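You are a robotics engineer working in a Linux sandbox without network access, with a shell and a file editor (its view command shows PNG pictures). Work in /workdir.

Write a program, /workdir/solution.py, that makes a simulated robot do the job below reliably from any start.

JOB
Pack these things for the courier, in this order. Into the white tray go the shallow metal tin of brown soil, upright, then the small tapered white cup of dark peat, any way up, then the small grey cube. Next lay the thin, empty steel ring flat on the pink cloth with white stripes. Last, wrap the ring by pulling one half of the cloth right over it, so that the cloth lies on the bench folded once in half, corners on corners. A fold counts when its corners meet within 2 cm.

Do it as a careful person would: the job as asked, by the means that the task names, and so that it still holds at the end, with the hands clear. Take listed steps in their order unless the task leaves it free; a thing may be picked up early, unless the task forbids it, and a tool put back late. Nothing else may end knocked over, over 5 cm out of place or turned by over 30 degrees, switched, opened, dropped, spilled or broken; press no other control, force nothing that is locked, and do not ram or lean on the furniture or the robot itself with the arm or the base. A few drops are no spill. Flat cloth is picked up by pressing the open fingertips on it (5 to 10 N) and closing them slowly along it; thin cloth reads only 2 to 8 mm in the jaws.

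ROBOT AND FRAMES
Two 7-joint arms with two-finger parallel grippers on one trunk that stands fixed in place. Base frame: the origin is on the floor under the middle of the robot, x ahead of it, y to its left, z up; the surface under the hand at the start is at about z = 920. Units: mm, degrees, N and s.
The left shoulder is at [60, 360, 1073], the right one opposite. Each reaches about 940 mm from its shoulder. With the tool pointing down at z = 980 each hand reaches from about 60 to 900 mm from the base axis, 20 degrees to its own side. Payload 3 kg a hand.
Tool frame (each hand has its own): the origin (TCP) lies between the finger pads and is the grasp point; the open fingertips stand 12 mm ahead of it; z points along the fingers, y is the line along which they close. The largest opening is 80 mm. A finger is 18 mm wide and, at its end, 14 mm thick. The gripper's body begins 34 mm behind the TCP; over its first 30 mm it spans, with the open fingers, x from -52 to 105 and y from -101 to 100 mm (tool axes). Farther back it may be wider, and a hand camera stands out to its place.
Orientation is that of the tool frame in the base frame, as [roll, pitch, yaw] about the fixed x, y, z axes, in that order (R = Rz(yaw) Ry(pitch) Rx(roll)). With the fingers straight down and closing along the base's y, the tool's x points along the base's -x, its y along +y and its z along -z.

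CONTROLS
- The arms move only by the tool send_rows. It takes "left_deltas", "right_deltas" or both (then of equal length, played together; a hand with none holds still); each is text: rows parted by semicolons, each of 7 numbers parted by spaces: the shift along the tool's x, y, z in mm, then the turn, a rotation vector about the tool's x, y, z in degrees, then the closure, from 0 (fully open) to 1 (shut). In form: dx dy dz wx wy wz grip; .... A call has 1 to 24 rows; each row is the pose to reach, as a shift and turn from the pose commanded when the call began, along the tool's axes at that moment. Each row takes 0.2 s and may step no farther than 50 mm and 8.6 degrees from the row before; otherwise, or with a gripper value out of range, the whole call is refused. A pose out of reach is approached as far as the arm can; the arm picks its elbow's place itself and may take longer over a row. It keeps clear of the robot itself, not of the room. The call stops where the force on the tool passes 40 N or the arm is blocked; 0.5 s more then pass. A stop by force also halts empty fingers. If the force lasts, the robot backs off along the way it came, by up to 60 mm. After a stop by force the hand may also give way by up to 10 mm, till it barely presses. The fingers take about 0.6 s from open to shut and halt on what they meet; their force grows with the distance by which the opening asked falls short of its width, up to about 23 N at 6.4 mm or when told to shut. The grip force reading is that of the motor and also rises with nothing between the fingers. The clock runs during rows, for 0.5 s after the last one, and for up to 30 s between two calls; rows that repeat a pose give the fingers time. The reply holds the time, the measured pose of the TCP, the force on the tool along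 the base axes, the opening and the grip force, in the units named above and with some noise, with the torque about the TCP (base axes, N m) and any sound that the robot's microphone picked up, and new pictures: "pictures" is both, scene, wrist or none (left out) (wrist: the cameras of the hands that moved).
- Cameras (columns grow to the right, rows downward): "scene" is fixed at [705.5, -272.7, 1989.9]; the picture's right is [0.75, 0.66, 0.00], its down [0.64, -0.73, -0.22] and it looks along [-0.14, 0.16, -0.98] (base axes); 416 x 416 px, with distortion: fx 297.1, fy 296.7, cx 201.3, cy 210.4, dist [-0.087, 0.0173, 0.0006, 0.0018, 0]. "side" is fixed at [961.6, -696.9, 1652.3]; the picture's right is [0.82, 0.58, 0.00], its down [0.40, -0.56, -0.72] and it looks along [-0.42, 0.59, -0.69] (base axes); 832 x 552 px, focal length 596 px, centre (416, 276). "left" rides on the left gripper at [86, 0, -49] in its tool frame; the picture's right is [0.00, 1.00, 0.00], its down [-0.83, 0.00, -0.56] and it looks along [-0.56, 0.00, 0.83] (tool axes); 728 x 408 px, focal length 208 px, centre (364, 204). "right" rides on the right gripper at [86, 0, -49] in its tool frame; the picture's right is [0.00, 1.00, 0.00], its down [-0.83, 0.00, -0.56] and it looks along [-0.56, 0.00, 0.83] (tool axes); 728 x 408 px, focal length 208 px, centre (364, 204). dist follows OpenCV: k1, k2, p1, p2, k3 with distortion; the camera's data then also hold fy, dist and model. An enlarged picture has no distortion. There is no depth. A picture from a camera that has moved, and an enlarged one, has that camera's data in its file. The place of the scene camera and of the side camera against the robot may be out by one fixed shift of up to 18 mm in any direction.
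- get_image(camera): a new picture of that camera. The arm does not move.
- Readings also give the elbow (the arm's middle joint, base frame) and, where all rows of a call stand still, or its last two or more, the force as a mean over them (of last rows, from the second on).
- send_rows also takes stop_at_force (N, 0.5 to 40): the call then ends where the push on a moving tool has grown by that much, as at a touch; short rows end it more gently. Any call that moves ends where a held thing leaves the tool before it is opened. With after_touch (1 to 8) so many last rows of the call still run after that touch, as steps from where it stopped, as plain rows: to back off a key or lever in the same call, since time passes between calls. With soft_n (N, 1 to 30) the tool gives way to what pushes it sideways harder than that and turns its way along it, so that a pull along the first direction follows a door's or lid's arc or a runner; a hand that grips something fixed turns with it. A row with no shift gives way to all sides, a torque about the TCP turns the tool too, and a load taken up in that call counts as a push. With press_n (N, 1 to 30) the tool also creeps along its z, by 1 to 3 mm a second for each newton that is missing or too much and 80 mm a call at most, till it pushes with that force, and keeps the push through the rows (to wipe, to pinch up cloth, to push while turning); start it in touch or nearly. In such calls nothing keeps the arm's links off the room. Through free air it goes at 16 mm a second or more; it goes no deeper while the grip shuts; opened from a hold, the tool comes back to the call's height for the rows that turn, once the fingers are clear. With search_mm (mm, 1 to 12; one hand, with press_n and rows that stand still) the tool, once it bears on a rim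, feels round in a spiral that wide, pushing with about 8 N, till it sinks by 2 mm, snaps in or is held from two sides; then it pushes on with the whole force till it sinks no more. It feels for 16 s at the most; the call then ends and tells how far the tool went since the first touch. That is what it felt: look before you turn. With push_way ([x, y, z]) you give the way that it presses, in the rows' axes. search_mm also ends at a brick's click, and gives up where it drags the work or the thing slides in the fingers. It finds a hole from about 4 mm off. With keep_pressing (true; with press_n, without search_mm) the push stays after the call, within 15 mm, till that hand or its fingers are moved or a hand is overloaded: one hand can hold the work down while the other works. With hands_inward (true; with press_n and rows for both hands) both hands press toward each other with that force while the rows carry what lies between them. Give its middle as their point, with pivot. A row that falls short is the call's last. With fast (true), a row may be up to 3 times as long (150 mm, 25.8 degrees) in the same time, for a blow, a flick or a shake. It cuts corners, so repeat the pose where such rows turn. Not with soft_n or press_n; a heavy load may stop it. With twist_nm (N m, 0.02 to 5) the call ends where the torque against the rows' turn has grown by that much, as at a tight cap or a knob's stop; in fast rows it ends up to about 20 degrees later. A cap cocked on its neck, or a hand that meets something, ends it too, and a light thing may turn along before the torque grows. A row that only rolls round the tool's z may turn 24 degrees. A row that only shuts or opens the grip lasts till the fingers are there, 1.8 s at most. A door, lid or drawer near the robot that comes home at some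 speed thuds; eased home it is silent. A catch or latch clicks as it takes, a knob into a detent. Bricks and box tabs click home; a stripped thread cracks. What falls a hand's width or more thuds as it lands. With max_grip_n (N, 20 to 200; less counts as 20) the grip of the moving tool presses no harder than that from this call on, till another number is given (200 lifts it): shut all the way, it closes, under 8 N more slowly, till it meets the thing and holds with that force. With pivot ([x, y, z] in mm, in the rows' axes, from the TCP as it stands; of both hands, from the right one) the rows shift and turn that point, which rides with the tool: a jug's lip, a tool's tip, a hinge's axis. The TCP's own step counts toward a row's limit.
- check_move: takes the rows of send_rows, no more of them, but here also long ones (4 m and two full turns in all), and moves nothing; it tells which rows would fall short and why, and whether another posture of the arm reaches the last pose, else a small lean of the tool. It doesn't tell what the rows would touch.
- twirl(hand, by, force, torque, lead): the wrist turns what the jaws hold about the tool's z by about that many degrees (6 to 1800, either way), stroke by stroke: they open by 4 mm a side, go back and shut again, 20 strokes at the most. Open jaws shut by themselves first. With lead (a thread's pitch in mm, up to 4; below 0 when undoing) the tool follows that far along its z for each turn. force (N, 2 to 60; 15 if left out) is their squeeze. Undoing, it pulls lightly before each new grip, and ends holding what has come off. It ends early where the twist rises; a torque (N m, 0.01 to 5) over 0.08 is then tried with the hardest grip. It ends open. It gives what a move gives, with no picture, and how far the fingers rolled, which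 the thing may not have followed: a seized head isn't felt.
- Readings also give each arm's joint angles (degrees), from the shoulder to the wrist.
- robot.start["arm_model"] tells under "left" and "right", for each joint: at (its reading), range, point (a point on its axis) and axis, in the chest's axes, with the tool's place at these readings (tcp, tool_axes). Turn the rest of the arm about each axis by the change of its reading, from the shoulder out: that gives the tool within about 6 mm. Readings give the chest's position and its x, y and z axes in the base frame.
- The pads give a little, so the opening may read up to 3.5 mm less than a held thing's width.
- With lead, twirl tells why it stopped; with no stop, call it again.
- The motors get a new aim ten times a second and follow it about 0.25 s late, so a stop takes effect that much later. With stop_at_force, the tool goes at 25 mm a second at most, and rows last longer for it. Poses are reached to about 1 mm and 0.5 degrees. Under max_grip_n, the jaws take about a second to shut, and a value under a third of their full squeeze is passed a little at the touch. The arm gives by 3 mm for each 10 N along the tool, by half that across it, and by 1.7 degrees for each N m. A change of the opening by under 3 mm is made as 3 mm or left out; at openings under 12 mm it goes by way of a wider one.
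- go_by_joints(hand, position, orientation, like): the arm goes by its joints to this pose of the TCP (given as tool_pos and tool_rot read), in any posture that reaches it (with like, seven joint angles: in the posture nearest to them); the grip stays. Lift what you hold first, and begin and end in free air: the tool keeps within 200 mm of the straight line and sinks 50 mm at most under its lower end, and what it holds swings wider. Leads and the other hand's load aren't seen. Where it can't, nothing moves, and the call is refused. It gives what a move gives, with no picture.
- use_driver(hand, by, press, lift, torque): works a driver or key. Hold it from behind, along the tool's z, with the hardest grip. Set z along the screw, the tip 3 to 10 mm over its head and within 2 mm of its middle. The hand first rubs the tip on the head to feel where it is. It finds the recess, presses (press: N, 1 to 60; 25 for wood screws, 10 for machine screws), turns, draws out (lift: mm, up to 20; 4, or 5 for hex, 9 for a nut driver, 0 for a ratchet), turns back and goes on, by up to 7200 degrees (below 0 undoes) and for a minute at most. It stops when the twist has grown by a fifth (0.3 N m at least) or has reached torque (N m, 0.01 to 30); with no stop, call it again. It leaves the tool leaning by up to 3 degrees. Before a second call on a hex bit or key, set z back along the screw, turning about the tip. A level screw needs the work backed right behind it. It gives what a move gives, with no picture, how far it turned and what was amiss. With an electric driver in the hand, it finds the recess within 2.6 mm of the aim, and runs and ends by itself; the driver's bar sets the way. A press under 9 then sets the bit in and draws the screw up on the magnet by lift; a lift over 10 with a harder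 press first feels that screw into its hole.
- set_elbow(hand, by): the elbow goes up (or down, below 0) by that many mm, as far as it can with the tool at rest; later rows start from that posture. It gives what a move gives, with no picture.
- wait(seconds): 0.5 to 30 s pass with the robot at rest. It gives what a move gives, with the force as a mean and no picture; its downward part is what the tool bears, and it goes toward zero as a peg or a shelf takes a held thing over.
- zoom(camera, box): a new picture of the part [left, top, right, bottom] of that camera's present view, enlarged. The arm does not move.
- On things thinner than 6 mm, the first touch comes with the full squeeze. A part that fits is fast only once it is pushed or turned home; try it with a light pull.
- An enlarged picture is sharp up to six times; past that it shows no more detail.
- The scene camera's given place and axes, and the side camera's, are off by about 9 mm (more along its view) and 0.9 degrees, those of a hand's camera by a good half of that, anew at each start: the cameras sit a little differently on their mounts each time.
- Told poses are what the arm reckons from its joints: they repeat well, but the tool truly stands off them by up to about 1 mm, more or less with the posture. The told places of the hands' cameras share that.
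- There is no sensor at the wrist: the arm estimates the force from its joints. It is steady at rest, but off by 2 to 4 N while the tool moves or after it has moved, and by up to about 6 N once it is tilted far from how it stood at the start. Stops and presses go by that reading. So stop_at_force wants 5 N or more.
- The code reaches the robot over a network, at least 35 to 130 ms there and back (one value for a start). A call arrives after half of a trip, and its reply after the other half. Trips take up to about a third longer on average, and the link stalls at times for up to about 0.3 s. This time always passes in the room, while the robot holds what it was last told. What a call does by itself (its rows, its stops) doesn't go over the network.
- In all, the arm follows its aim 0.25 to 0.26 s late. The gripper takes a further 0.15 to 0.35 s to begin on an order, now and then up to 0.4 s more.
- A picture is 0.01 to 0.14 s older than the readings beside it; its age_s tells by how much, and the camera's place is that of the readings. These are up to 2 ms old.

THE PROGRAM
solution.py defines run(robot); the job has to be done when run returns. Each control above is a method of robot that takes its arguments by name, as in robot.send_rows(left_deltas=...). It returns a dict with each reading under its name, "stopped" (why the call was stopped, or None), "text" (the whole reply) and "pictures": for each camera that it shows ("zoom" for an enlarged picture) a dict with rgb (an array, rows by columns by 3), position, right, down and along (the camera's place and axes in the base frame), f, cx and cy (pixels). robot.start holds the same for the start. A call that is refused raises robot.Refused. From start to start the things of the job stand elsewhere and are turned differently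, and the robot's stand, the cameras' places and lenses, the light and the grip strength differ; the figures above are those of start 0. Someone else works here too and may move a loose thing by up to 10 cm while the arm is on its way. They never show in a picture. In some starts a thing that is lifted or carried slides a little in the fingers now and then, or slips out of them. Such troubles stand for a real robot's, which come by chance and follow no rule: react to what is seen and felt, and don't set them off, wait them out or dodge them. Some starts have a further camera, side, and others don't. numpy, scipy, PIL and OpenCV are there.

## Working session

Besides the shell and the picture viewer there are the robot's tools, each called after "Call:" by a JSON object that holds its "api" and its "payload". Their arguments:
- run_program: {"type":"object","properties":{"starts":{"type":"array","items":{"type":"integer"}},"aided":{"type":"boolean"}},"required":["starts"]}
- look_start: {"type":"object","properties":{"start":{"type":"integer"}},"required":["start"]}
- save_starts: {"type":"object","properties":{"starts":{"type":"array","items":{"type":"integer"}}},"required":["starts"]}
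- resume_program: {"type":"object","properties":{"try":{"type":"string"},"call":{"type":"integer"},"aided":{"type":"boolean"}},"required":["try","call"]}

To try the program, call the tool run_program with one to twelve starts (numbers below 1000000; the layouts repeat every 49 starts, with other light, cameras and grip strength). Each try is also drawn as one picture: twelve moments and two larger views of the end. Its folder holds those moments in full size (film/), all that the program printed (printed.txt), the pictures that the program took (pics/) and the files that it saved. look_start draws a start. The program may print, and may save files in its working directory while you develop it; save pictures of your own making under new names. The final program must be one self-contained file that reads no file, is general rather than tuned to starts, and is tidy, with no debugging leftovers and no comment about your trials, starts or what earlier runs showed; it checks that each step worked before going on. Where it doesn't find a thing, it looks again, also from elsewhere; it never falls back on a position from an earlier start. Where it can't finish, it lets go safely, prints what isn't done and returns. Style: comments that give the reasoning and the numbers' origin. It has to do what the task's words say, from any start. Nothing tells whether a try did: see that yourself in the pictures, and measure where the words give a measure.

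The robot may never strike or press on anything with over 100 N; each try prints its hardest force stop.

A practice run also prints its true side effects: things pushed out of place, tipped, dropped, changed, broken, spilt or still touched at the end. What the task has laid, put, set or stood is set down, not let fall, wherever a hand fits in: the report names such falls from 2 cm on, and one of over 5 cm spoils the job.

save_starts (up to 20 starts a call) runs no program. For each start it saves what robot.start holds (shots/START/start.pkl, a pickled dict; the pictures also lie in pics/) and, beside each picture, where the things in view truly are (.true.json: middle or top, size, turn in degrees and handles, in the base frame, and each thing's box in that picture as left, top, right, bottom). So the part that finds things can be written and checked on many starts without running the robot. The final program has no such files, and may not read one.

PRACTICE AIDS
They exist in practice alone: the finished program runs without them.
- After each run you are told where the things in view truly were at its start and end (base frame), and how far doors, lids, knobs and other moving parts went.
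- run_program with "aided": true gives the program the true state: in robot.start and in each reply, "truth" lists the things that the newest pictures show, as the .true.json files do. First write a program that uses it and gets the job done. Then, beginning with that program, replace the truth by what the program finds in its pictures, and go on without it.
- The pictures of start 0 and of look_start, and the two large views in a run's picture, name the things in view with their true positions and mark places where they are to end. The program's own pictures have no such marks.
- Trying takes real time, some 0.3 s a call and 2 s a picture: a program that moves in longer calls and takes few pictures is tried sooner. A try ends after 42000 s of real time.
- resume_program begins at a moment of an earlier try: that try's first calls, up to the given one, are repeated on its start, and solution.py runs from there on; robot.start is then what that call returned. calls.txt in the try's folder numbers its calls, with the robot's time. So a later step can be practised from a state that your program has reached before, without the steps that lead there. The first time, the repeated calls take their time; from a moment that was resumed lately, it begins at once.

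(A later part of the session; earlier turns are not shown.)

View /workdir/view/a.png

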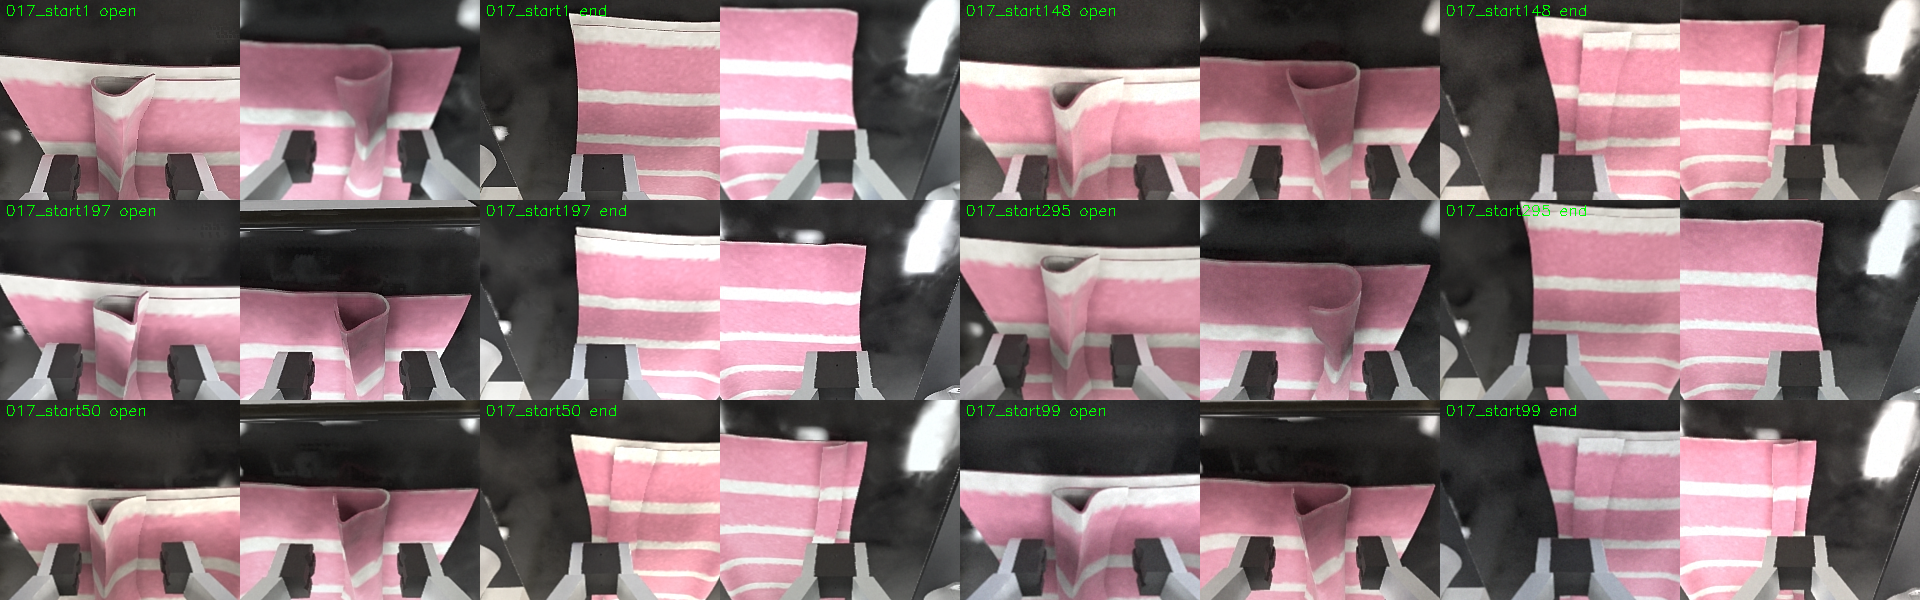

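```bash
cd /workdir; ls; ls dev; wc -l dev/*.py
```

```text
data
dev
pics
runs
shots
solution.py
start0
view
__pycache__
a_base.py
b_see.py
build.py
c_arm.py
col.py
common.py
d_plan.py
e_job.py
ed.py
final.py
fold1.py
fold_results.txt
fold_results_014.txt
fold_results_015.txt
fold_results_016.txt
frozen.txt
lib.py
p1.py
rail.py
rail2.py
replay.py
sh.py
t_cloth.py
t_cloth2.py
t_edge.py
t_end.py
t_fk.py
t_gap.py
t_mask.py
t_mis.py
t_plan.py
t_rail.py
t_see.py
t_shift.py
t_snap.py
variants.json
wrap.py
x_fold.py
x_rel.py
   234 dev/a_base.py
   439 dev/b_see.py
    16 dev/build.py
   161 dev/c_arm.py
    29 dev/col.py
    24 dev/common.py
   227 dev/d_plan.py
   405 dev/e_job.py
    12 dev/ed.py
  1452 dev/final.py
    40 dev/fold1.py
    50 dev/lib.py
   110 dev/p1.py
    31 dev/rail.py
    34 dev/rail2.py
    18 dev/replay.py
     3 dev/sh.py
    19 dev/t_cloth.py
     9 dev/t_cloth2.py
    10 dev/t_edge.py
     8 dev/t_end.py
     3 dev/t_fk.py
    11 dev/t_gap.py
    10 dev/t_mask.py
    10 dev/t_mis.py
    30 dev/t_plan.py
    19 dev/t_rail.py
    30 dev/t_see.py
    11 dev/t_shift.py
     9 dev/t_snap.py
    47 dev/wrap.py
    54 dev/x_fold.py
    46 dev/x_rel.py
  3611 total
```

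```bash
cd /workdir/dev; cat a_base.py b_see.py
```

```text
"""Pack the tin, the cup and the cube into the tray, then wrap the ring in the cloth.

How it goes about it:
  1. Both hands look at the cloth from several sides. The pictures have to agree, which
     gives the true mounting of each camera; after that, places are good to about 1 mm.
  2. A thing is found by the outline of its top, in pictures redrawn as plans at that height.
  3. Grips, places and ways are chosen by the room that they leave round a model of the hand.
  4. Each step is looked at or felt before and after, and is done again if it went wrong.

Units are mm, degrees and N, in the base frame. A pose is [x, y, z, yaw, tilt, opening]: yaw 0
has the hand's camera on the robot's side, and a tilt above 0 raises the camera's side.
"""
import itertools
from dataclasses import dataclass, replace

import cv2
import numpy as np
from scipy.optimize import least_squares
from scipy.spatial import ConvexHull, cKDTree
from scipy.spatial.transform import Rotation

BENCH = 920.0  # height of the bench, from the job sheet
CLOTH_TOP, TRAY_FLOOR = BENCH + 2, BENCH + 4  # as felt by touch
HANDS = ("left", "right")
SIDE = {"left": 1, "right": -1}
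SHOULDER = {hand: np.array([60.0, 360 * SIDE[hand], 1073]) for hand in HANDS}
# A square that holds all that the hands can reach in front of the robot.
AREA_MIDDLE, AREA_HALF = np.array([600.0, 0.0]), 620


class Trouble(Exception):
    """A step went wrong; the caller looks again and tries anew."""


# ---------------------------------------------------------------- geometry

def heading(angle):
    """The level unit vector, or vectors, at this angle from the base's x."""
    angle = np.radians(angle)
    return np.stack([np.cos(angle), np.sin(angle)], -1)


def bearing(vector):
    return np.degrees(np.arctan2(vector[..., 1], vector[..., 0]))


def wrap(angle, period=360):
    return (angle + period / 2) % period - period / 2


def norm(vectors):
    return np.sqrt((vectors * vectors).sum(-1))


def unit(vector):
    return vector / norm(vector)


def spin(angle):
    """Columns: the level axes of a frame that is turned by this angle."""
    return np.stack([heading(angle), heading(angle + 90)], -1)


def grid(*values):
    """All combinations of these values, one to a row."""
    return np.array(list(itertools.product(*values)), float)


def axes(poses):
    """The tool's axes, as columns, at one pose or many."""
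    yaw, tilt = np.radians(poses[..., 3]), np.radians(poses[..., 4])
    cy, sy, ct, st = np.cos(yaw), np.sin(yaw), np.cos(tilt), np.sin(tilt)
    return np.stack([np.stack([-cy * ct, -sy * ct, st], -1),
                     np.stack([-sy, cy, 0 * cy], -1),
                     np.stack([-cy * st, -sy * st, -ct], -1)], -1)


def carried(points, poses):
    """Where points of the tool frame are at one pose or many."""
    return points @ np.swapaxes(axes(poses), -1, -2) + poses[..., None, :3]


def at_height(pose, z):
    return np.r_[pose[:2], z, pose[3:]]


def opened(pose, opening):
    return np.r_[pose[:5], opening]


def block(x, y, z, pitch=12):
    """Points on the faces of a box with these ranges."""
    ranges = np.sort([x, y, z], 1)
    points = grid(*(np.linspace(a, b, int(np.ceil((b - a) / pitch)) + 1) for a, b in ranges))
    return points[((points == ranges[:, 0]) | (points == ranges[:, 1])).any(1)]


def drum(radius, heights):
    """Points on a cylinder round the z axis."""
    rim = radius * heading(np.arange(0, 360, 22.5))
    return np.vstack([np.c_[rim, np.full(len(rim), z)] for z in heights])


# The hand's parts in its tool frame. The job sheet gives only the box round them all, too
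# coarse beside the rail; these sizes are read from pictures of one hand taken by the other.
BODY = [block((-22, 22), (-102, 102), (-34, -112), 22),  # housing
        block((-53, -30), (-18, 18), (-44, -83), 20),  # box on its back
        drum(21, (-17, 17))[:, [0, 2, 1]] + (94, 0, -67),  # camera, with 3 mm for its mounting
        block((-30, 30), (20, 90), (-115, -155), 40),  # button head
        drum(45, (-110, -140, -170, -210))]  # wrist


def fingers(opening):
    """The two fingers: 15 mm thick at the pad, flaring to 27 mm at the root."""
    section = np.array([(0, 12), (15, 12), (0, 3), (15, 3), (0, -6), (16, -6), (21, -14),
                        (27, -22), (15, -22), (27, -34), (15, -34)], float)
    return [np.array([(x, side * (opening / 2 + y), z) for x in (-9.5, 0, 9.5) for y, z in section])
            for side in (-1, 1)]


def hand_points(opening):
    return np.vstack(fingers(opening) + BODY)


# ---------------------------------------------------------------- the things

@dataclass(frozen=True)
class Kind:
    """A thing's shape: an upright prism on a rectangle with round corners (or a circle)."""
    name: str
    half: tuple  # half of its length and width
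    corner: float  # radius of the corners
    height: float
    rim: float  # how far inside the outline the middle of its bright rim runs
    period: float  # the turn after which it looks the same; 0 if round
    grip: float = 0  # height of the grip above its foot


# Sizes as measured on the things. The grips keep the fingertips (12 mm below the grip) off
# the bench and lie above the middle, so that the thing hangs steadily.
TIN = Kind("tin", (30, 30), 30, 28, 0.5, 0, 19)
CUP = Kind("cup", (23, 23), 23, 40, 1.8, 0, 31)
CUBE = Kind("cube", (25, 25), 0, 50, 0, 90, 35)
RING = Kind("ring", (32, 32), 32, 20, 1.0, 0, 16)
TRAY = Kind("tray", (95, 85), 14, 30, 0.5, 180)
TRAY_WALL = 8  # the tray's wall leans, and takes this much of its floor


@dataclass
class Thing:
    kind: Kind
    xy: np.ndarray
    yaw: float = 0.0
    foot: float = BENCH
    score: float = 0.0  # how well it matched the pictures, 0 to 1

    def beside(self, points):
        """Level distance of points from the outline; below 0 inside."""
        kind = self.kind
        q = abs((points[..., :2] - self.xy) @ spin(self.yaw)) - np.subtract(kind.half, kind.corner)
        return norm(np.maximum(q, 0)) + np.minimum(q.max(-1), 0) - kind.corner

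    def gap(self, points):
        """Distance of points from the thing; of the tray, from its wall."""
        side = self.beside(points)
        if self.kind is TRAY:
            side = abs(side + TRAY_WALL / 2) - TRAY_WALL / 2
        return corner_gap(side, points[..., 2] - self.foot - self.kind.height)

    def outline(self, inset=0.0, pitch=1.0):
        """Points along the outline, from the thing's middle, and the angles of their normals."""
        core, radius = np.subtract(self.kind.half, self.kind.corner), self.kind.corner - inset
        corners = core * [(1, 1), (-1, 1), (-1, -1), (1, -1)]
        points, normals = [], []
        for i in range(4):
            bend = 90 * i + np.linspace(0, 90, int(radius * np.pi / 2 / pitch), endpoint=False)
            a, b = corners[[i, (i + 1) % 4]] + radius * heading(90 * i + 90)
            side = np.linspace(a, b, int(norm(b - a) / pitch), endpoint=False)
            points += [corners[i] + radius * heading(bend), side]
            normals += [bend, np.full(len(side), 90 * i + 90)]
        return np.vstack(points) @ spin(self.yaw).T, np.concatenate(normals) + self.yaw

    def points(self):
        """Points on its side, from foot to top."""
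        rim = self.xy + self.outline(pitch=10)[0]
        return np.vstack([np.c_[rim, np.full(len(rim), self.foot + z)]
                          for z in np.linspace(0, self.kind.height, 3)])


def corner_gap(side, above):
    """Distance from a prism, given the distances beside it and above its top."""
    return np.where((side > 0) & (above > 0), np.hypot(side, above), np.maximum(side, above))


@dataclass
class Rail:
    """The blue socket rail: a long prism with sloping sides, cut off square at its near end."""
    xy: np.ndarray  # middle of the near end
    yaw: float  # the way it runs from there
    # Its section, by triangulation: half widths at the foot and the top, its height, and the
    # height of the upright lip at its foot.
    FOOT, TOP, HEIGHT, LIP = 131.0, 23.0, 130.0, 10.0

    def gap(self, points):
        q = (points[..., :2] - self.xy) @ spin(self.yaw)
        side, z = abs(q[..., 1]) - self.FOOT, points[..., 2] - BENCH
        run, rise = self.FOOT - self.TOP, self.HEIGHT - self.LIP
        slope = (side * rise + (z - self.LIP) * run) / np.hypot(rise, run)
        return corner_gap(-q[..., 0], np.maximum(np.maximum(slope, side), z - self.HEIGHT))

class Clutter:
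    """Things that are none of the job's: a patch of the bench, all taken as of one height."""

    def __init__(self, sheet, patch, height):
        self.sheet, self.height = sheet, height
        self.distance = sheet.cell * cv2.distanceTransform((~patch).astype(np.uint8), cv2.DIST_L2, 5)

    def gap(self, points):
        cells = ((points[..., :2] - self.sheet.origin[:2]) / self.sheet.cell).round().astype(int)
        cells = cells.clip(0, self.sheet.count - 1)
        side = np.minimum(self.distance[cells[..., 1], cells[..., 0]], 1000)
        return corner_gap(side, points[..., 2] - BENCH - self.height)


class Column:
    """An arm's own base and shoulder, which stand within 100 mm of its first axis."""

    def __init__(self, hand):
        self.xy = SHOULDER[hand][:2]

    def gap(self, points):
        return norm(points[..., :2] - self.xy) - 100




# ---------------------------------------------------------------- pictures

class Camera:
    """What is learnt about one camera: its colour cast, and how it truly sits on its mount."""

    def __init__(self, rgb, shift, turn):
        # Most of the room is black, grey or white, so near-neutral pixels show the cast.
        pixels = rgb.reshape(-1, 3)[::7].astype(float)
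        high, low = pixels.max(1), pixels.min(1)
        neutral = pixels[(high > 20) & (high < 250) & (high - low < 0.25 * high)]
        self.cast = np.median(neutral / neutral.mean(1, keepdims=True), 0)
        self.mount = np.zeros(6)  # shift and turn against the told pose, in the camera's axes
        self.doubt = np.repeat([shift, turn], 3)  # how large these are likely to be


class View:
    """One picture, with the pixels marked that the robot's own parts don't hide."""

    def __init__(self, camera, picture, parts):
        self.camera = camera
        rgb = picture["rgb"]
        # A clipped pixel has lost its cast already.
        balanced = np.where(rgb.min(2, keepdims=True) > 250, 255, rgb / camera.cast)
        self.rgb = balanced.clip(0, 255).astype(np.uint8)
        # The told centre counts from the picture's corner, OpenCV from the first pixel's middle.
        self.lens = np.array([[picture["f"], 0, picture["cx"] - 0.5],
                              [0, picture["f"], picture["cy"] - 0.5], [0, 0, 1]])
        self.told = (np.array(picture["position"], float),
                     np.array([picture["right"], picture["down"], picture["along"]], float).T)
        self.parts = parts
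        self.mask()

    def frame(self, mount=None):
        """The camera's true place and axes."""
        mount = self.camera.mount if mount is None else mount
        place, told = self.told
        return place + told @ mount[:3], told @ Rotation.from_rotvec(mount[3:], degrees=True).as_matrix()

    def mask(self):
        place, frame = self.frame()
        hidden = np.zeros(self.rgb.shape[:2], np.uint8)
        for part in self.parts:
            q = (part - place) @ frame @ self.lens.T
            q = q[q[:, 2] > 10]
            if len(q) > 2 and norm(part.mean(0) - place) > 40:  # not the camera's own case
                cv2.fillConvexPoly(hidden, cv2.convexHull((q[:, :2] / q[:, 2:]).astype(np.int32)), 1)
        hidden[[0, -1]] = hidden[:, [0, -1]] = 1
        self.open = 1 - cv2.dilate(hidden, np.ones((7, 7), np.uint8))

    def sharpness(self, points):
        """Pixels to the millimetre, roughly, on a level face at these points."""
        way = self.frame()[0] - points
        return self.lens[0, 0] * np.sqrt(np.maximum(way[..., 2], 0) / norm(way) ** 3)

    def weight(self, points):
        """How much the view counts there; beyond 1.5 pixels to the mm there is no more to gain."""
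        return np.minimum(self.sharpness(points), 1.5) ** 2

    def plan(self, sheet):
        """The picture redrawn on the sheet, and which of the sheet's cells it shows."""
        place, frame = self.frame()
        warp = self.lens @ frame.T @ np.c_[sheet.cell * np.eye(3)[:, :2], sheet.origin - place]
        size, back = (sheet.count, sheet.count), cv2.WARP_INVERSE_MAP
        rgb = self.rgb
        crowding = self.sharpness(np.r_[sheet.middle, sheet.z]) * sheet.cell
        if crowding > 1.5:  # several pixels to a cell: thin rims would break up
            rgb = cv2.GaussianBlur(rgb, (0, 0), 0.4 * crowding)
        image = cv2.warpPerspective(rgb, warp, size, flags=back | cv2.INTER_CUBIC,
                                    borderMode=cv2.BORDER_REPLICATE)
        shown = cv2.warpPerspective(self.open, warp, size, flags=back | cv2.INTER_NEAREST) > 0
        cells = np.arange(sheet.count)
        return image, shown & (warp[2, 0] * cells + warp[2, 1] * cells[:, None] + warp[2, 2] > 0)


class Sheet:
    """A level square of cells at height z; columns run along x, rows along y."""

    def __init__(self, middle, half, z, cell):
        self.middle, self.z, self.cell = np.array(middle[:2], float), z, cell
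        self.count = 2 * int(half / cell) + 1
        self.origin = np.r_[self.middle - self.count // 2 * cell, z]

    def place(self, cells):
        """Places of cells that are given as (column, row)."""
        return self.origin[:2] + np.asarray(cells) * self.cell

    def points(self):
        """All the cells' places, with their height."""
        places = self.place(np.indices((self.count, self.count)).T)
        return np.dstack([places, np.full(places.shape[:2], self.z)])

    def places(self, mask):
        return self.place(np.argwhere(mask)[:, ::-1])

    def disc(self, width):
        cells = 2 * int(width / self.cell / 2) + 1
        return cv2.getStructuringElement(cv2.MORPH_ELLIPSE, (cells, cells))

    def grown(self, mask, by):
        return cv2.dilate(mask.astype(np.uint8), self.disc(2 * by)) > 0

    def shrunk(self, mask, by):
        return ~self.grown(~mask, by)


def largest(mask):
    count, labels, stats, _ = cv2.connectedComponentsWithStats(mask.astype(np.uint8))
    return labels == 1 + stats[1:, cv2.CC_STAT_AREA].argmax() if count > 1 else mask


class Colours:
    """Colour classes of a balanced picture. They go by ratios, as the exposure varies widely.

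    red and blue are the excesses over green, as shares of the red channel. Measured: the cloth
    has 0.2 to 0.4 and about 0.1, the soil 0.14 to 0.24 and about -0.1, the peat under 0.12.
    """

    def __init__(self, image):
        r, g, b = image.astype(np.float32).transpose(2, 0, 1)
        red, blue = (r - g) / (r + 5), (b - g) / (r + 5)
        self.grey = (r + g + b) / 3
        self.pink = (red > 0.1) & (blue > 0.03) & (blue < 1.3 * red) & (r > 80)
< truncated lines 359-386 >
...d which are its outline."""
    sheet = Sheet(middle, 260, CLOTH_TOP, 1.0)
    image, shown = view.plan(sheet)
    pink = sheet.shrunk(Colours(image).pink & shown, 4)
    green = blur(image[..., 1].astype(np.float32), 1.6)  # tells pink from both white and black
    gx, gy = slopes(green)
    # Edges of at least 2.5 to 5 grey levels a millimetre; the weave has less.
    edges = cv2.Canny((64 * gx).astype(np.int16), (64 * gy).astype(np.int16), 160, 320, L2gradient=True)
    edges = (edges > 0) & sheet.grown(pink, 15) & sheet.shrunk(shown, 4)
    if edges.sum() < 300 or not pink.any():
        return None
    normals = np.c_[gx[edges], gy[edges]]
    outer = cv2.erode(green, sheet.disc(11))[edges] < 0.6 * np.median(green[pink])
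    place, frame = view.frame()
    points = np.c_[sheet.places(edges), np.full(len(normals), sheet.z)]
    return (points - place) @ frame, normals / norm(normals)[:, None], outer


def calibrate(views, middle):
    """Set the cameras' mounts so that the cloth's edges fall together in all views.

    Returns the share of the edges that then have a partner within 3 mm in each other view.
    """
    cameras = list({id(view.camera): view.camera for view in views}.values())
    seen = [(view, *edges) for view in views if (edges := cloth_edges(view, middle))]
    if len(seen) < 4:
        return 0.0
    # One more unknown for each view: how far bright parts bloom into dark ones.
    doubt = np.concatenate([camera.doubt for camera in cameras] + [np.ones(len(seen))])
    x = np.zeros(len(doubt))

    def landing(view, rays, mount):
        place, frame = view.frame(mount)
        way = rays @ frame.T
        return place[:2] + way[:, :2] * (CLOTH_TOP - place[2]) / way[:, 2:]

    for gate in (70, 50, 35, 25, 16, 10, 6, 4, 3, 3):
        sets = []
        for k, (view, rays, normals, outer) in enumerate(seen):
            if gate > 20:  # the stripes repeat every 60 mm: leave them out till the fit is near
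                rays, normals = rays[outer], normals[outer]
            first, bloom = 6 * cameras.index(view.camera), 6 * len(cameras) + k
            mount = x[first:first + 6]
            points = landing(view, rays, mount)
            rates = np.zeros((len(points), 2, len(x)))
            for i, step in enumerate(np.eye(6) * 0.01):
                rates[..., first + i] = (landing(view, rays, mount + step) - points) / 0.01
            rates[..., bloom] = normals
            points += x[bloom] * normals
            sets.append((points, normals, rates, cKDTree(np.c_[points, 2 * gate * normals])))
        matrix, pull, shares = np.diag(doubt ** -2.0), -x / doubt ** 2, []
        for (pa, na, ra, ta), (pb, nb, rb, tb) in itertools.permutations(sets, 2):
            far, b = tb.query(ta.data[::6], distance_upper_bound=gate)
            a, b = 6 * np.flatnonzero(np.isfinite(far)), b[np.isfinite(far)]
            normals = (na[a] + nb[b]) / 2
            misses = ((pa[a] - pb[b]) * normals).sum(1)
            rates = np.einsum("ij,ijk->ik", normals, ra[a] - rb[b])
            weights = 1 / (gate ** 2 + 9 * misses ** 2)
            matrix += rates.T @ (rates * weights[:, None])
            pull -= rates.T @ (misses * weights)
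            shares.append(6 * len(a) / max(1, min(len(pa), len(pb))))
        x += np.linalg.solve(matrix, pull)
    for i, camera in enumerate(cameras):
        camera.mount = x[6 * i:6 * i + 6]
    for view in views:
        view.mask()
    return float(np.mean(shares))


# ---------------------------------------------------------------- finding things

def edge_field(grey, cell):
    """Edge directions as (cos, sin) of the doubled angle, of length near 1 on any clear edge.

    Doubling makes both flanks of a thin rim count alike, on a dark bench as in a glare.
    """
    gx, gy = slopes(blur(np.log(grey + 25), 0.7))
    size = np.hypot(gx, gy) + 1e-6
    width = max(0.7, 1.3 / cell)
    field = blur(np.dstack([(gx * gx - gy * gy) / size, 2 * gx * gy / size]), width)
    peak = cv2.dilate(blur(size, width), np.ones((2 * int(2 * width) + 1,) * 2, np.uint8))
    return field / (peak + 0.012 * cell)[..., None]  # 1.2 % a millimetre is grain, not an edge


def match(kind, views, middle, reach, cell, yaws, foot):
    """How well the kind's top fits at each place within reach: sheet, scores and best yaws."""
    margin = int(np.hypot(*kind.half) / cell) + 3
    sheet = Sheet(middle, reach + margin * cell, foot + kind.height, cell)
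    weights = [view.weight(np.r_[sheet.middle, sheet.z]) for view in views]
    if reach > 200:  # no view is the best all over the bench
        weights = np.ones(len(views))
    sums = np.zeros((sheet.count, sheet.count, 4), np.float32)
    for view, weight in zip(views, weights):
        image, shown = view.plan(sheet)
        if shown.any():
            colours = Colours(image)
            shown &= ~sheet.shrunk(colours.blue, 3 + cell)  # the rail hides what is behind it
            layers = [edge_field(colours.grey, cell), colours.inside(kind), shown]
            sums += np.float32(weight) * shown[..., None] * np.dstack(layers)
    means = sums / (sums[..., 3:] + np.float32(0.05 * max(weights) + 1e-9))
    size = 2 * margin + 1
    cells = (np.indices((size, size)).T - margin) * cell
    scores = []
    for yaw in yaws:
        model = Thing(kind, np.zeros(2), yaw)
        points, normals = model.outline(kind.rim, cell / 2)
        line = np.zeros((2, size, size), np.float32)
        column, row = np.round(points / cell + margin).astype(int).T
        for layer, values in zip(line, heading(2 * normals).T):
            np.add.at(layer, (row, column), values / len(points))
        core = (model.beside(cells) < -8).astype(np.float32)
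        edge, colour = (sum(cv2.matchTemplate(means[..., i].copy(), kernel, cv2.TM_CCORR) for i, kernel in pairs)
                        for pairs in (enumerate(line), [(2, core / core.sum())]))
        # Half of the inside in the right colour is enough: the tray may have things in it.
        scores.append(edge * np.minimum(colour / (0.5 if kind is TRAY else 0.7), 1))
    origin = sheet.place([margin, margin])
    return origin, np.max(scores, 0), np.asarray(yaws)[np.argmax(scores, 0)]


def spot(kind, views, middle, reach, foot=BENCH):
    """The best match for a kind within reach of a place: a coarse search, then a fine one."""
    cell = 3.0 if kind is TRAY else 2.0
    step = np.degrees(1.6 * cell / np.hypot(*kind.half))  # moves the corners by 1.6 cells
    origin, scores, yaws = match(kind, views, middle, reach, cell, np.arange(0, kind.period or 1, step), foot)
    peaks = np.argwhere((scores == cv2.dilate(scores, np.ones((11, 11), np.uint8))) & (scores > 0.5 * scores.max()))
    best = Thing(kind, np.array(middle[:2], float))
    for row, column in sorted(peaks, key=lambda peak: -scores[tuple(peak)])[:4]:
        near = yaws[row, column] + step * np.linspace(-1, 1, 9) if kind.period else [0.0]
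        corner, fine, fine_yaws = match(kind, views, origin + cell * np.array([column, row]), 5, 0.7, near, foot)
        if fine.max() > best.score:
            top = np.argwhere(fine > 0.95 * fine.max()).mean(0)
            best = Thing(kind, corner + 0.7 * top[::-1], fine_yaws.flat[fine.argmax()], foot, float(fine.max()))
    return best


def agreed(views, sheet, test):
    """For each cell: in how many views it passes the test, and how many show it."""
    passed, seen = np.zeros((2, sheet.count, sheet.count), int)
    for view in views:
        image, shown = view.plan(sheet)
        passed += test(Colours(image)) & shown
        seen += shown
    return passed, seen


def cloth_patch(views, sheet):
    """The cells that the cloth covers, by the vote of the views, and the cells that they show."""
    votes = np.zeros((sheet.count, sheet.count))
    seen = np.zeros(votes.shape, bool)
    for view in views:
        image, shown = view.plan(sheet)
        colours = Colours(image)
        pink = sheet.grown(sheet.shrunk(colours.pink & shown, 4), 4)
        if pink.any():
            # The stripes, one of them along an edge, are about 12 mm wide; white that is over
            # 20 mm wide is a glare or the tray.
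            white = (colours.grey > 0.65 * np.median(colours.grey[pink])) & ~pink
            white &= ~sheet.grown(sheet.shrunk(white, 10), 12) & sheet.grown(pink, 15)
            votes += view.weight(sheet.points()) * shown * np.where(pink | white, 1, -1)
            seen |= shown
    patch = sheet.shrunk(sheet.grown(votes > 0, 3), 3)
    return largest(sheet.grown(sheet.shrunk(patch, 2), 2)), seen


def farthest(places, way):
    """The place that lies farthest along this way."""
    reach = places @ way / norm(way)
    return places[reach > reach.max() - 2].mean(0)


def pinkness(views, sheet):
    """For each cell: 1 where the views show pink, -1 where they show something else, 0 if unseen."""
    votes = total = 0
    for view in views:
        image, shown = view.plan(sheet)
        weight = view.weight(sheet.points()) * shown
        votes, total = votes + weight * np.where(Colours(image).pink, 1, -1), total + weight
    return (votes / (total + 0.02)).astype(np.float32)


def cloth_corners(views, middle, half=340, cell=1.5):
    """The four corners of the cloth's outline, anticlockwise; None if no cloth is seen."""
    sheet = Sheet(middle, half, CLOTH_TOP, cell)
    pink = sheet.grown(sheet.shrunk(pinkness(views, sheet) > 0, 3), 3)
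    body = largest(sheet.shrunk(sheet.grown(pink, 12), 12))  # with the stripes bridged
    places = sheet.places(body)
    if len(places) * cell ** 2 < 130 * 130:  # more than a pink card
        return None
    yaw = cv2.minAreaRect(places.astype(np.float32))[2]
    corners = np.array([farthest(places, heading(yaw + 45 + 90 * i)) for i in range(4)])
    # A white stripe may run along an edge. Its median width is taken, as a glare spoils parts of it.
    hem = sheet.places(cloth_patch(views, sheet)[0] & ~body)
    for ends in ([0, 1], [1, 2], [2, 3], [3, 0]):
        a, b = corners[ends]
        outward, along = ((hem - a) @ spin(bearing(b - a) - 90)).T
        counts = np.histogram(along[abs(outward) < 25], 10, (0, norm(b - a)))[0]
        corners[ends] += np.median(counts) * cell ** 2 / (norm(b - a) / 10) * heading(bearing(b - a) - 90)
    return corners


def cloth_corner(views, near, outward):
    """The cloth's corner that points this way, within 40 mm of a place; None if it isn't seen."""
    sheet = Sheet(near, 80, CLOTH_TOP, 1.0)
    patch, seen = cloth_patch(views, sheet)
    if patch.any():
        corner = farthest(sheet.places(patch), outward)
        if norm(corner - near) < 40 and not (norm(sheet.places(~seen) - corner) < 6).any():
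            return corner
    return None


class Cloth:
    """The cloth as it lay open: its corners, and its pink pattern, which no glare can add to."""
    SEARCH = 30  # half of the stripes' spacing

    def __init__(self, views, near):
        self.corners = cloth_corners(views, near)
        if self.corners is None:
            raise Trouble("the cloth is not to be seen")
        self.middle = self.corners.mean(0)
        self.side = norm(self.corners - np.roll(self.corners, 1, 0)).mean()
        self.sheet = Sheet(self.middle, 330, CLOTH_TOP, 1.0)
        self.pattern = pinkness(views, self.sheet)

    def shift(self, views, place, half=60):
        """How far the cloth round this place has moved since; None if that can't be told."""
        now = pinkness(views, Sheet(place, half, CLOTH_TOP, 1.0))
        size = len(now) + 2 * self.SEARCH
        then = cv2.getRectSubPix(self.pattern, (size, size), tuple(map(float, place - self.sheet.origin[:2])))
        scores = cv2.matchTemplate(then, now, cv2.TM_CCORR) / (abs(now).sum() + 1)
        best = self.SEARCH - np.argwhere(scores > scores.max() - 0.01)[:, ::-1]
        log("  cloth shift", place, scores.max(), best.mean(0), np.ptp(best, axis=0))
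        # A score of 0.7 is 85 % of the cells alike. With an edge out of sight the peak is a long ridge.
        clear = scores.max() > 0.7 and np.ptp(best, axis=0).max() < 15 and abs(best).max() < self.SEARCH
        return best.mean(0) if clear else None


def find_clutter(views, known):
    """Bags, bungs and the like (up to 30 mm high), and wooden things (the stamp: 80 mm)."""
    def patch(height, test):
        sheet = Sheet(AREA_MIDDLE, AREA_HALF, BENCH + height, 4.0)
        passed, seen = agreed(views, sheet, test)
        apart = np.all([near(sheet.points() - [0, 0, height]) > 25 for near in known], 0)
        # A glare lies elsewhere in each view, so only real things pass in nearly all of them.
        return sheet, sheet.grown(sheet.shrunk((passed >= 0.8 * seen) & (seen > 2) & apart, 4), 10)

    return [Clutter(*patch(10, lambda colours: colours.warm | (colours.grey > 160) & ~colours.pink), 30),
            Clutter(*patch(50, lambda colours: colours.warm), 80)]


def find_rail(views):
    """Fit the rail so that the rays along the border of its blue just graze it."""
    sheet = Sheet(AREA_MIDDLE + [200, 0], AREA_HALF + 300, BENCH + 20, 6.0)
    passed, seen = agreed(views, sheet, lambda colours: colours.blue | (colours.grey > 170))
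    blue = agreed(views, sheet, lambda colours: colours.blue)[0]
    # The sockets on it are white. The fit starts from the blue patch that all views agree on.
    patch = largest(sheet.shrunk((passed == seen) & (blue >= 2), 6))
    if patch.sum() * sheet.cell ** 2 < 200 * 200:
        return None
    places = sheet.places(patch)
    starts, ways = [], []
    for view in views:
        mask = largest(cv2.morphologyEx(Colours(view.rgb).blue.astype(np.uint8), cv2.MORPH_OPEN, np.ones((3, 3))))
        if mask.sum() > 2000:
            pixels = cv2.findContours(mask.astype(np.uint8), cv2.RETR_EXTERNAL, cv2.CHAIN_APPROX_NONE)[0][0][::3, 0]
            pixels = pixels[view.open[pixels[:, 1], pixels[:, 0]] > 0]
            place, frame = view.frame()
            ways.append(np.c_[pixels, np.ones(len(pixels))] @ np.linalg.inv(view.lens).T @ frame.T)
            starts.append(np.tile(place, (len(pixels), 1)))
    starts, ways = np.vstack(starts)[:, None], np.vstack(ways)[:, None]
    heights = BENCH + np.linspace(0, Rail.HEIGHT, 14)[:, None]
    rays = starts + ways * (heights - starts[..., 2:]) / ways[..., 2:]
    rays = rays[(ways[:, 0, 2] < 0) & (norm(rays[:, 0, :2]) < 1300)]

    def misses(x):
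        return Rail(x[:2], x[2]).gap(rays).min(1).clip(-60, 60)

    def guess(yaw):
        along, across = ((places @ spin(yaw)).T)
        near_side = np.percentile(across, 1 if across.mean() > 0 else 99)
        return np.r_[spin(yaw) @ [np.percentile(along, 0.5), near_side + np.sign(across.mean()) * Rail.FOOT], yaw]

    x = min(map(guess, range(-90, 90, 4)), key=lambda x: np.minimum(abs(misses(x)), 25).sum())
    for scale in (10, 2):
        x = least_squares(misses, x, loss="cauchy", f_scale=scale, x_scale=[1, 1, 0.2]).x
    return Rail(x[:2], x[2])
```

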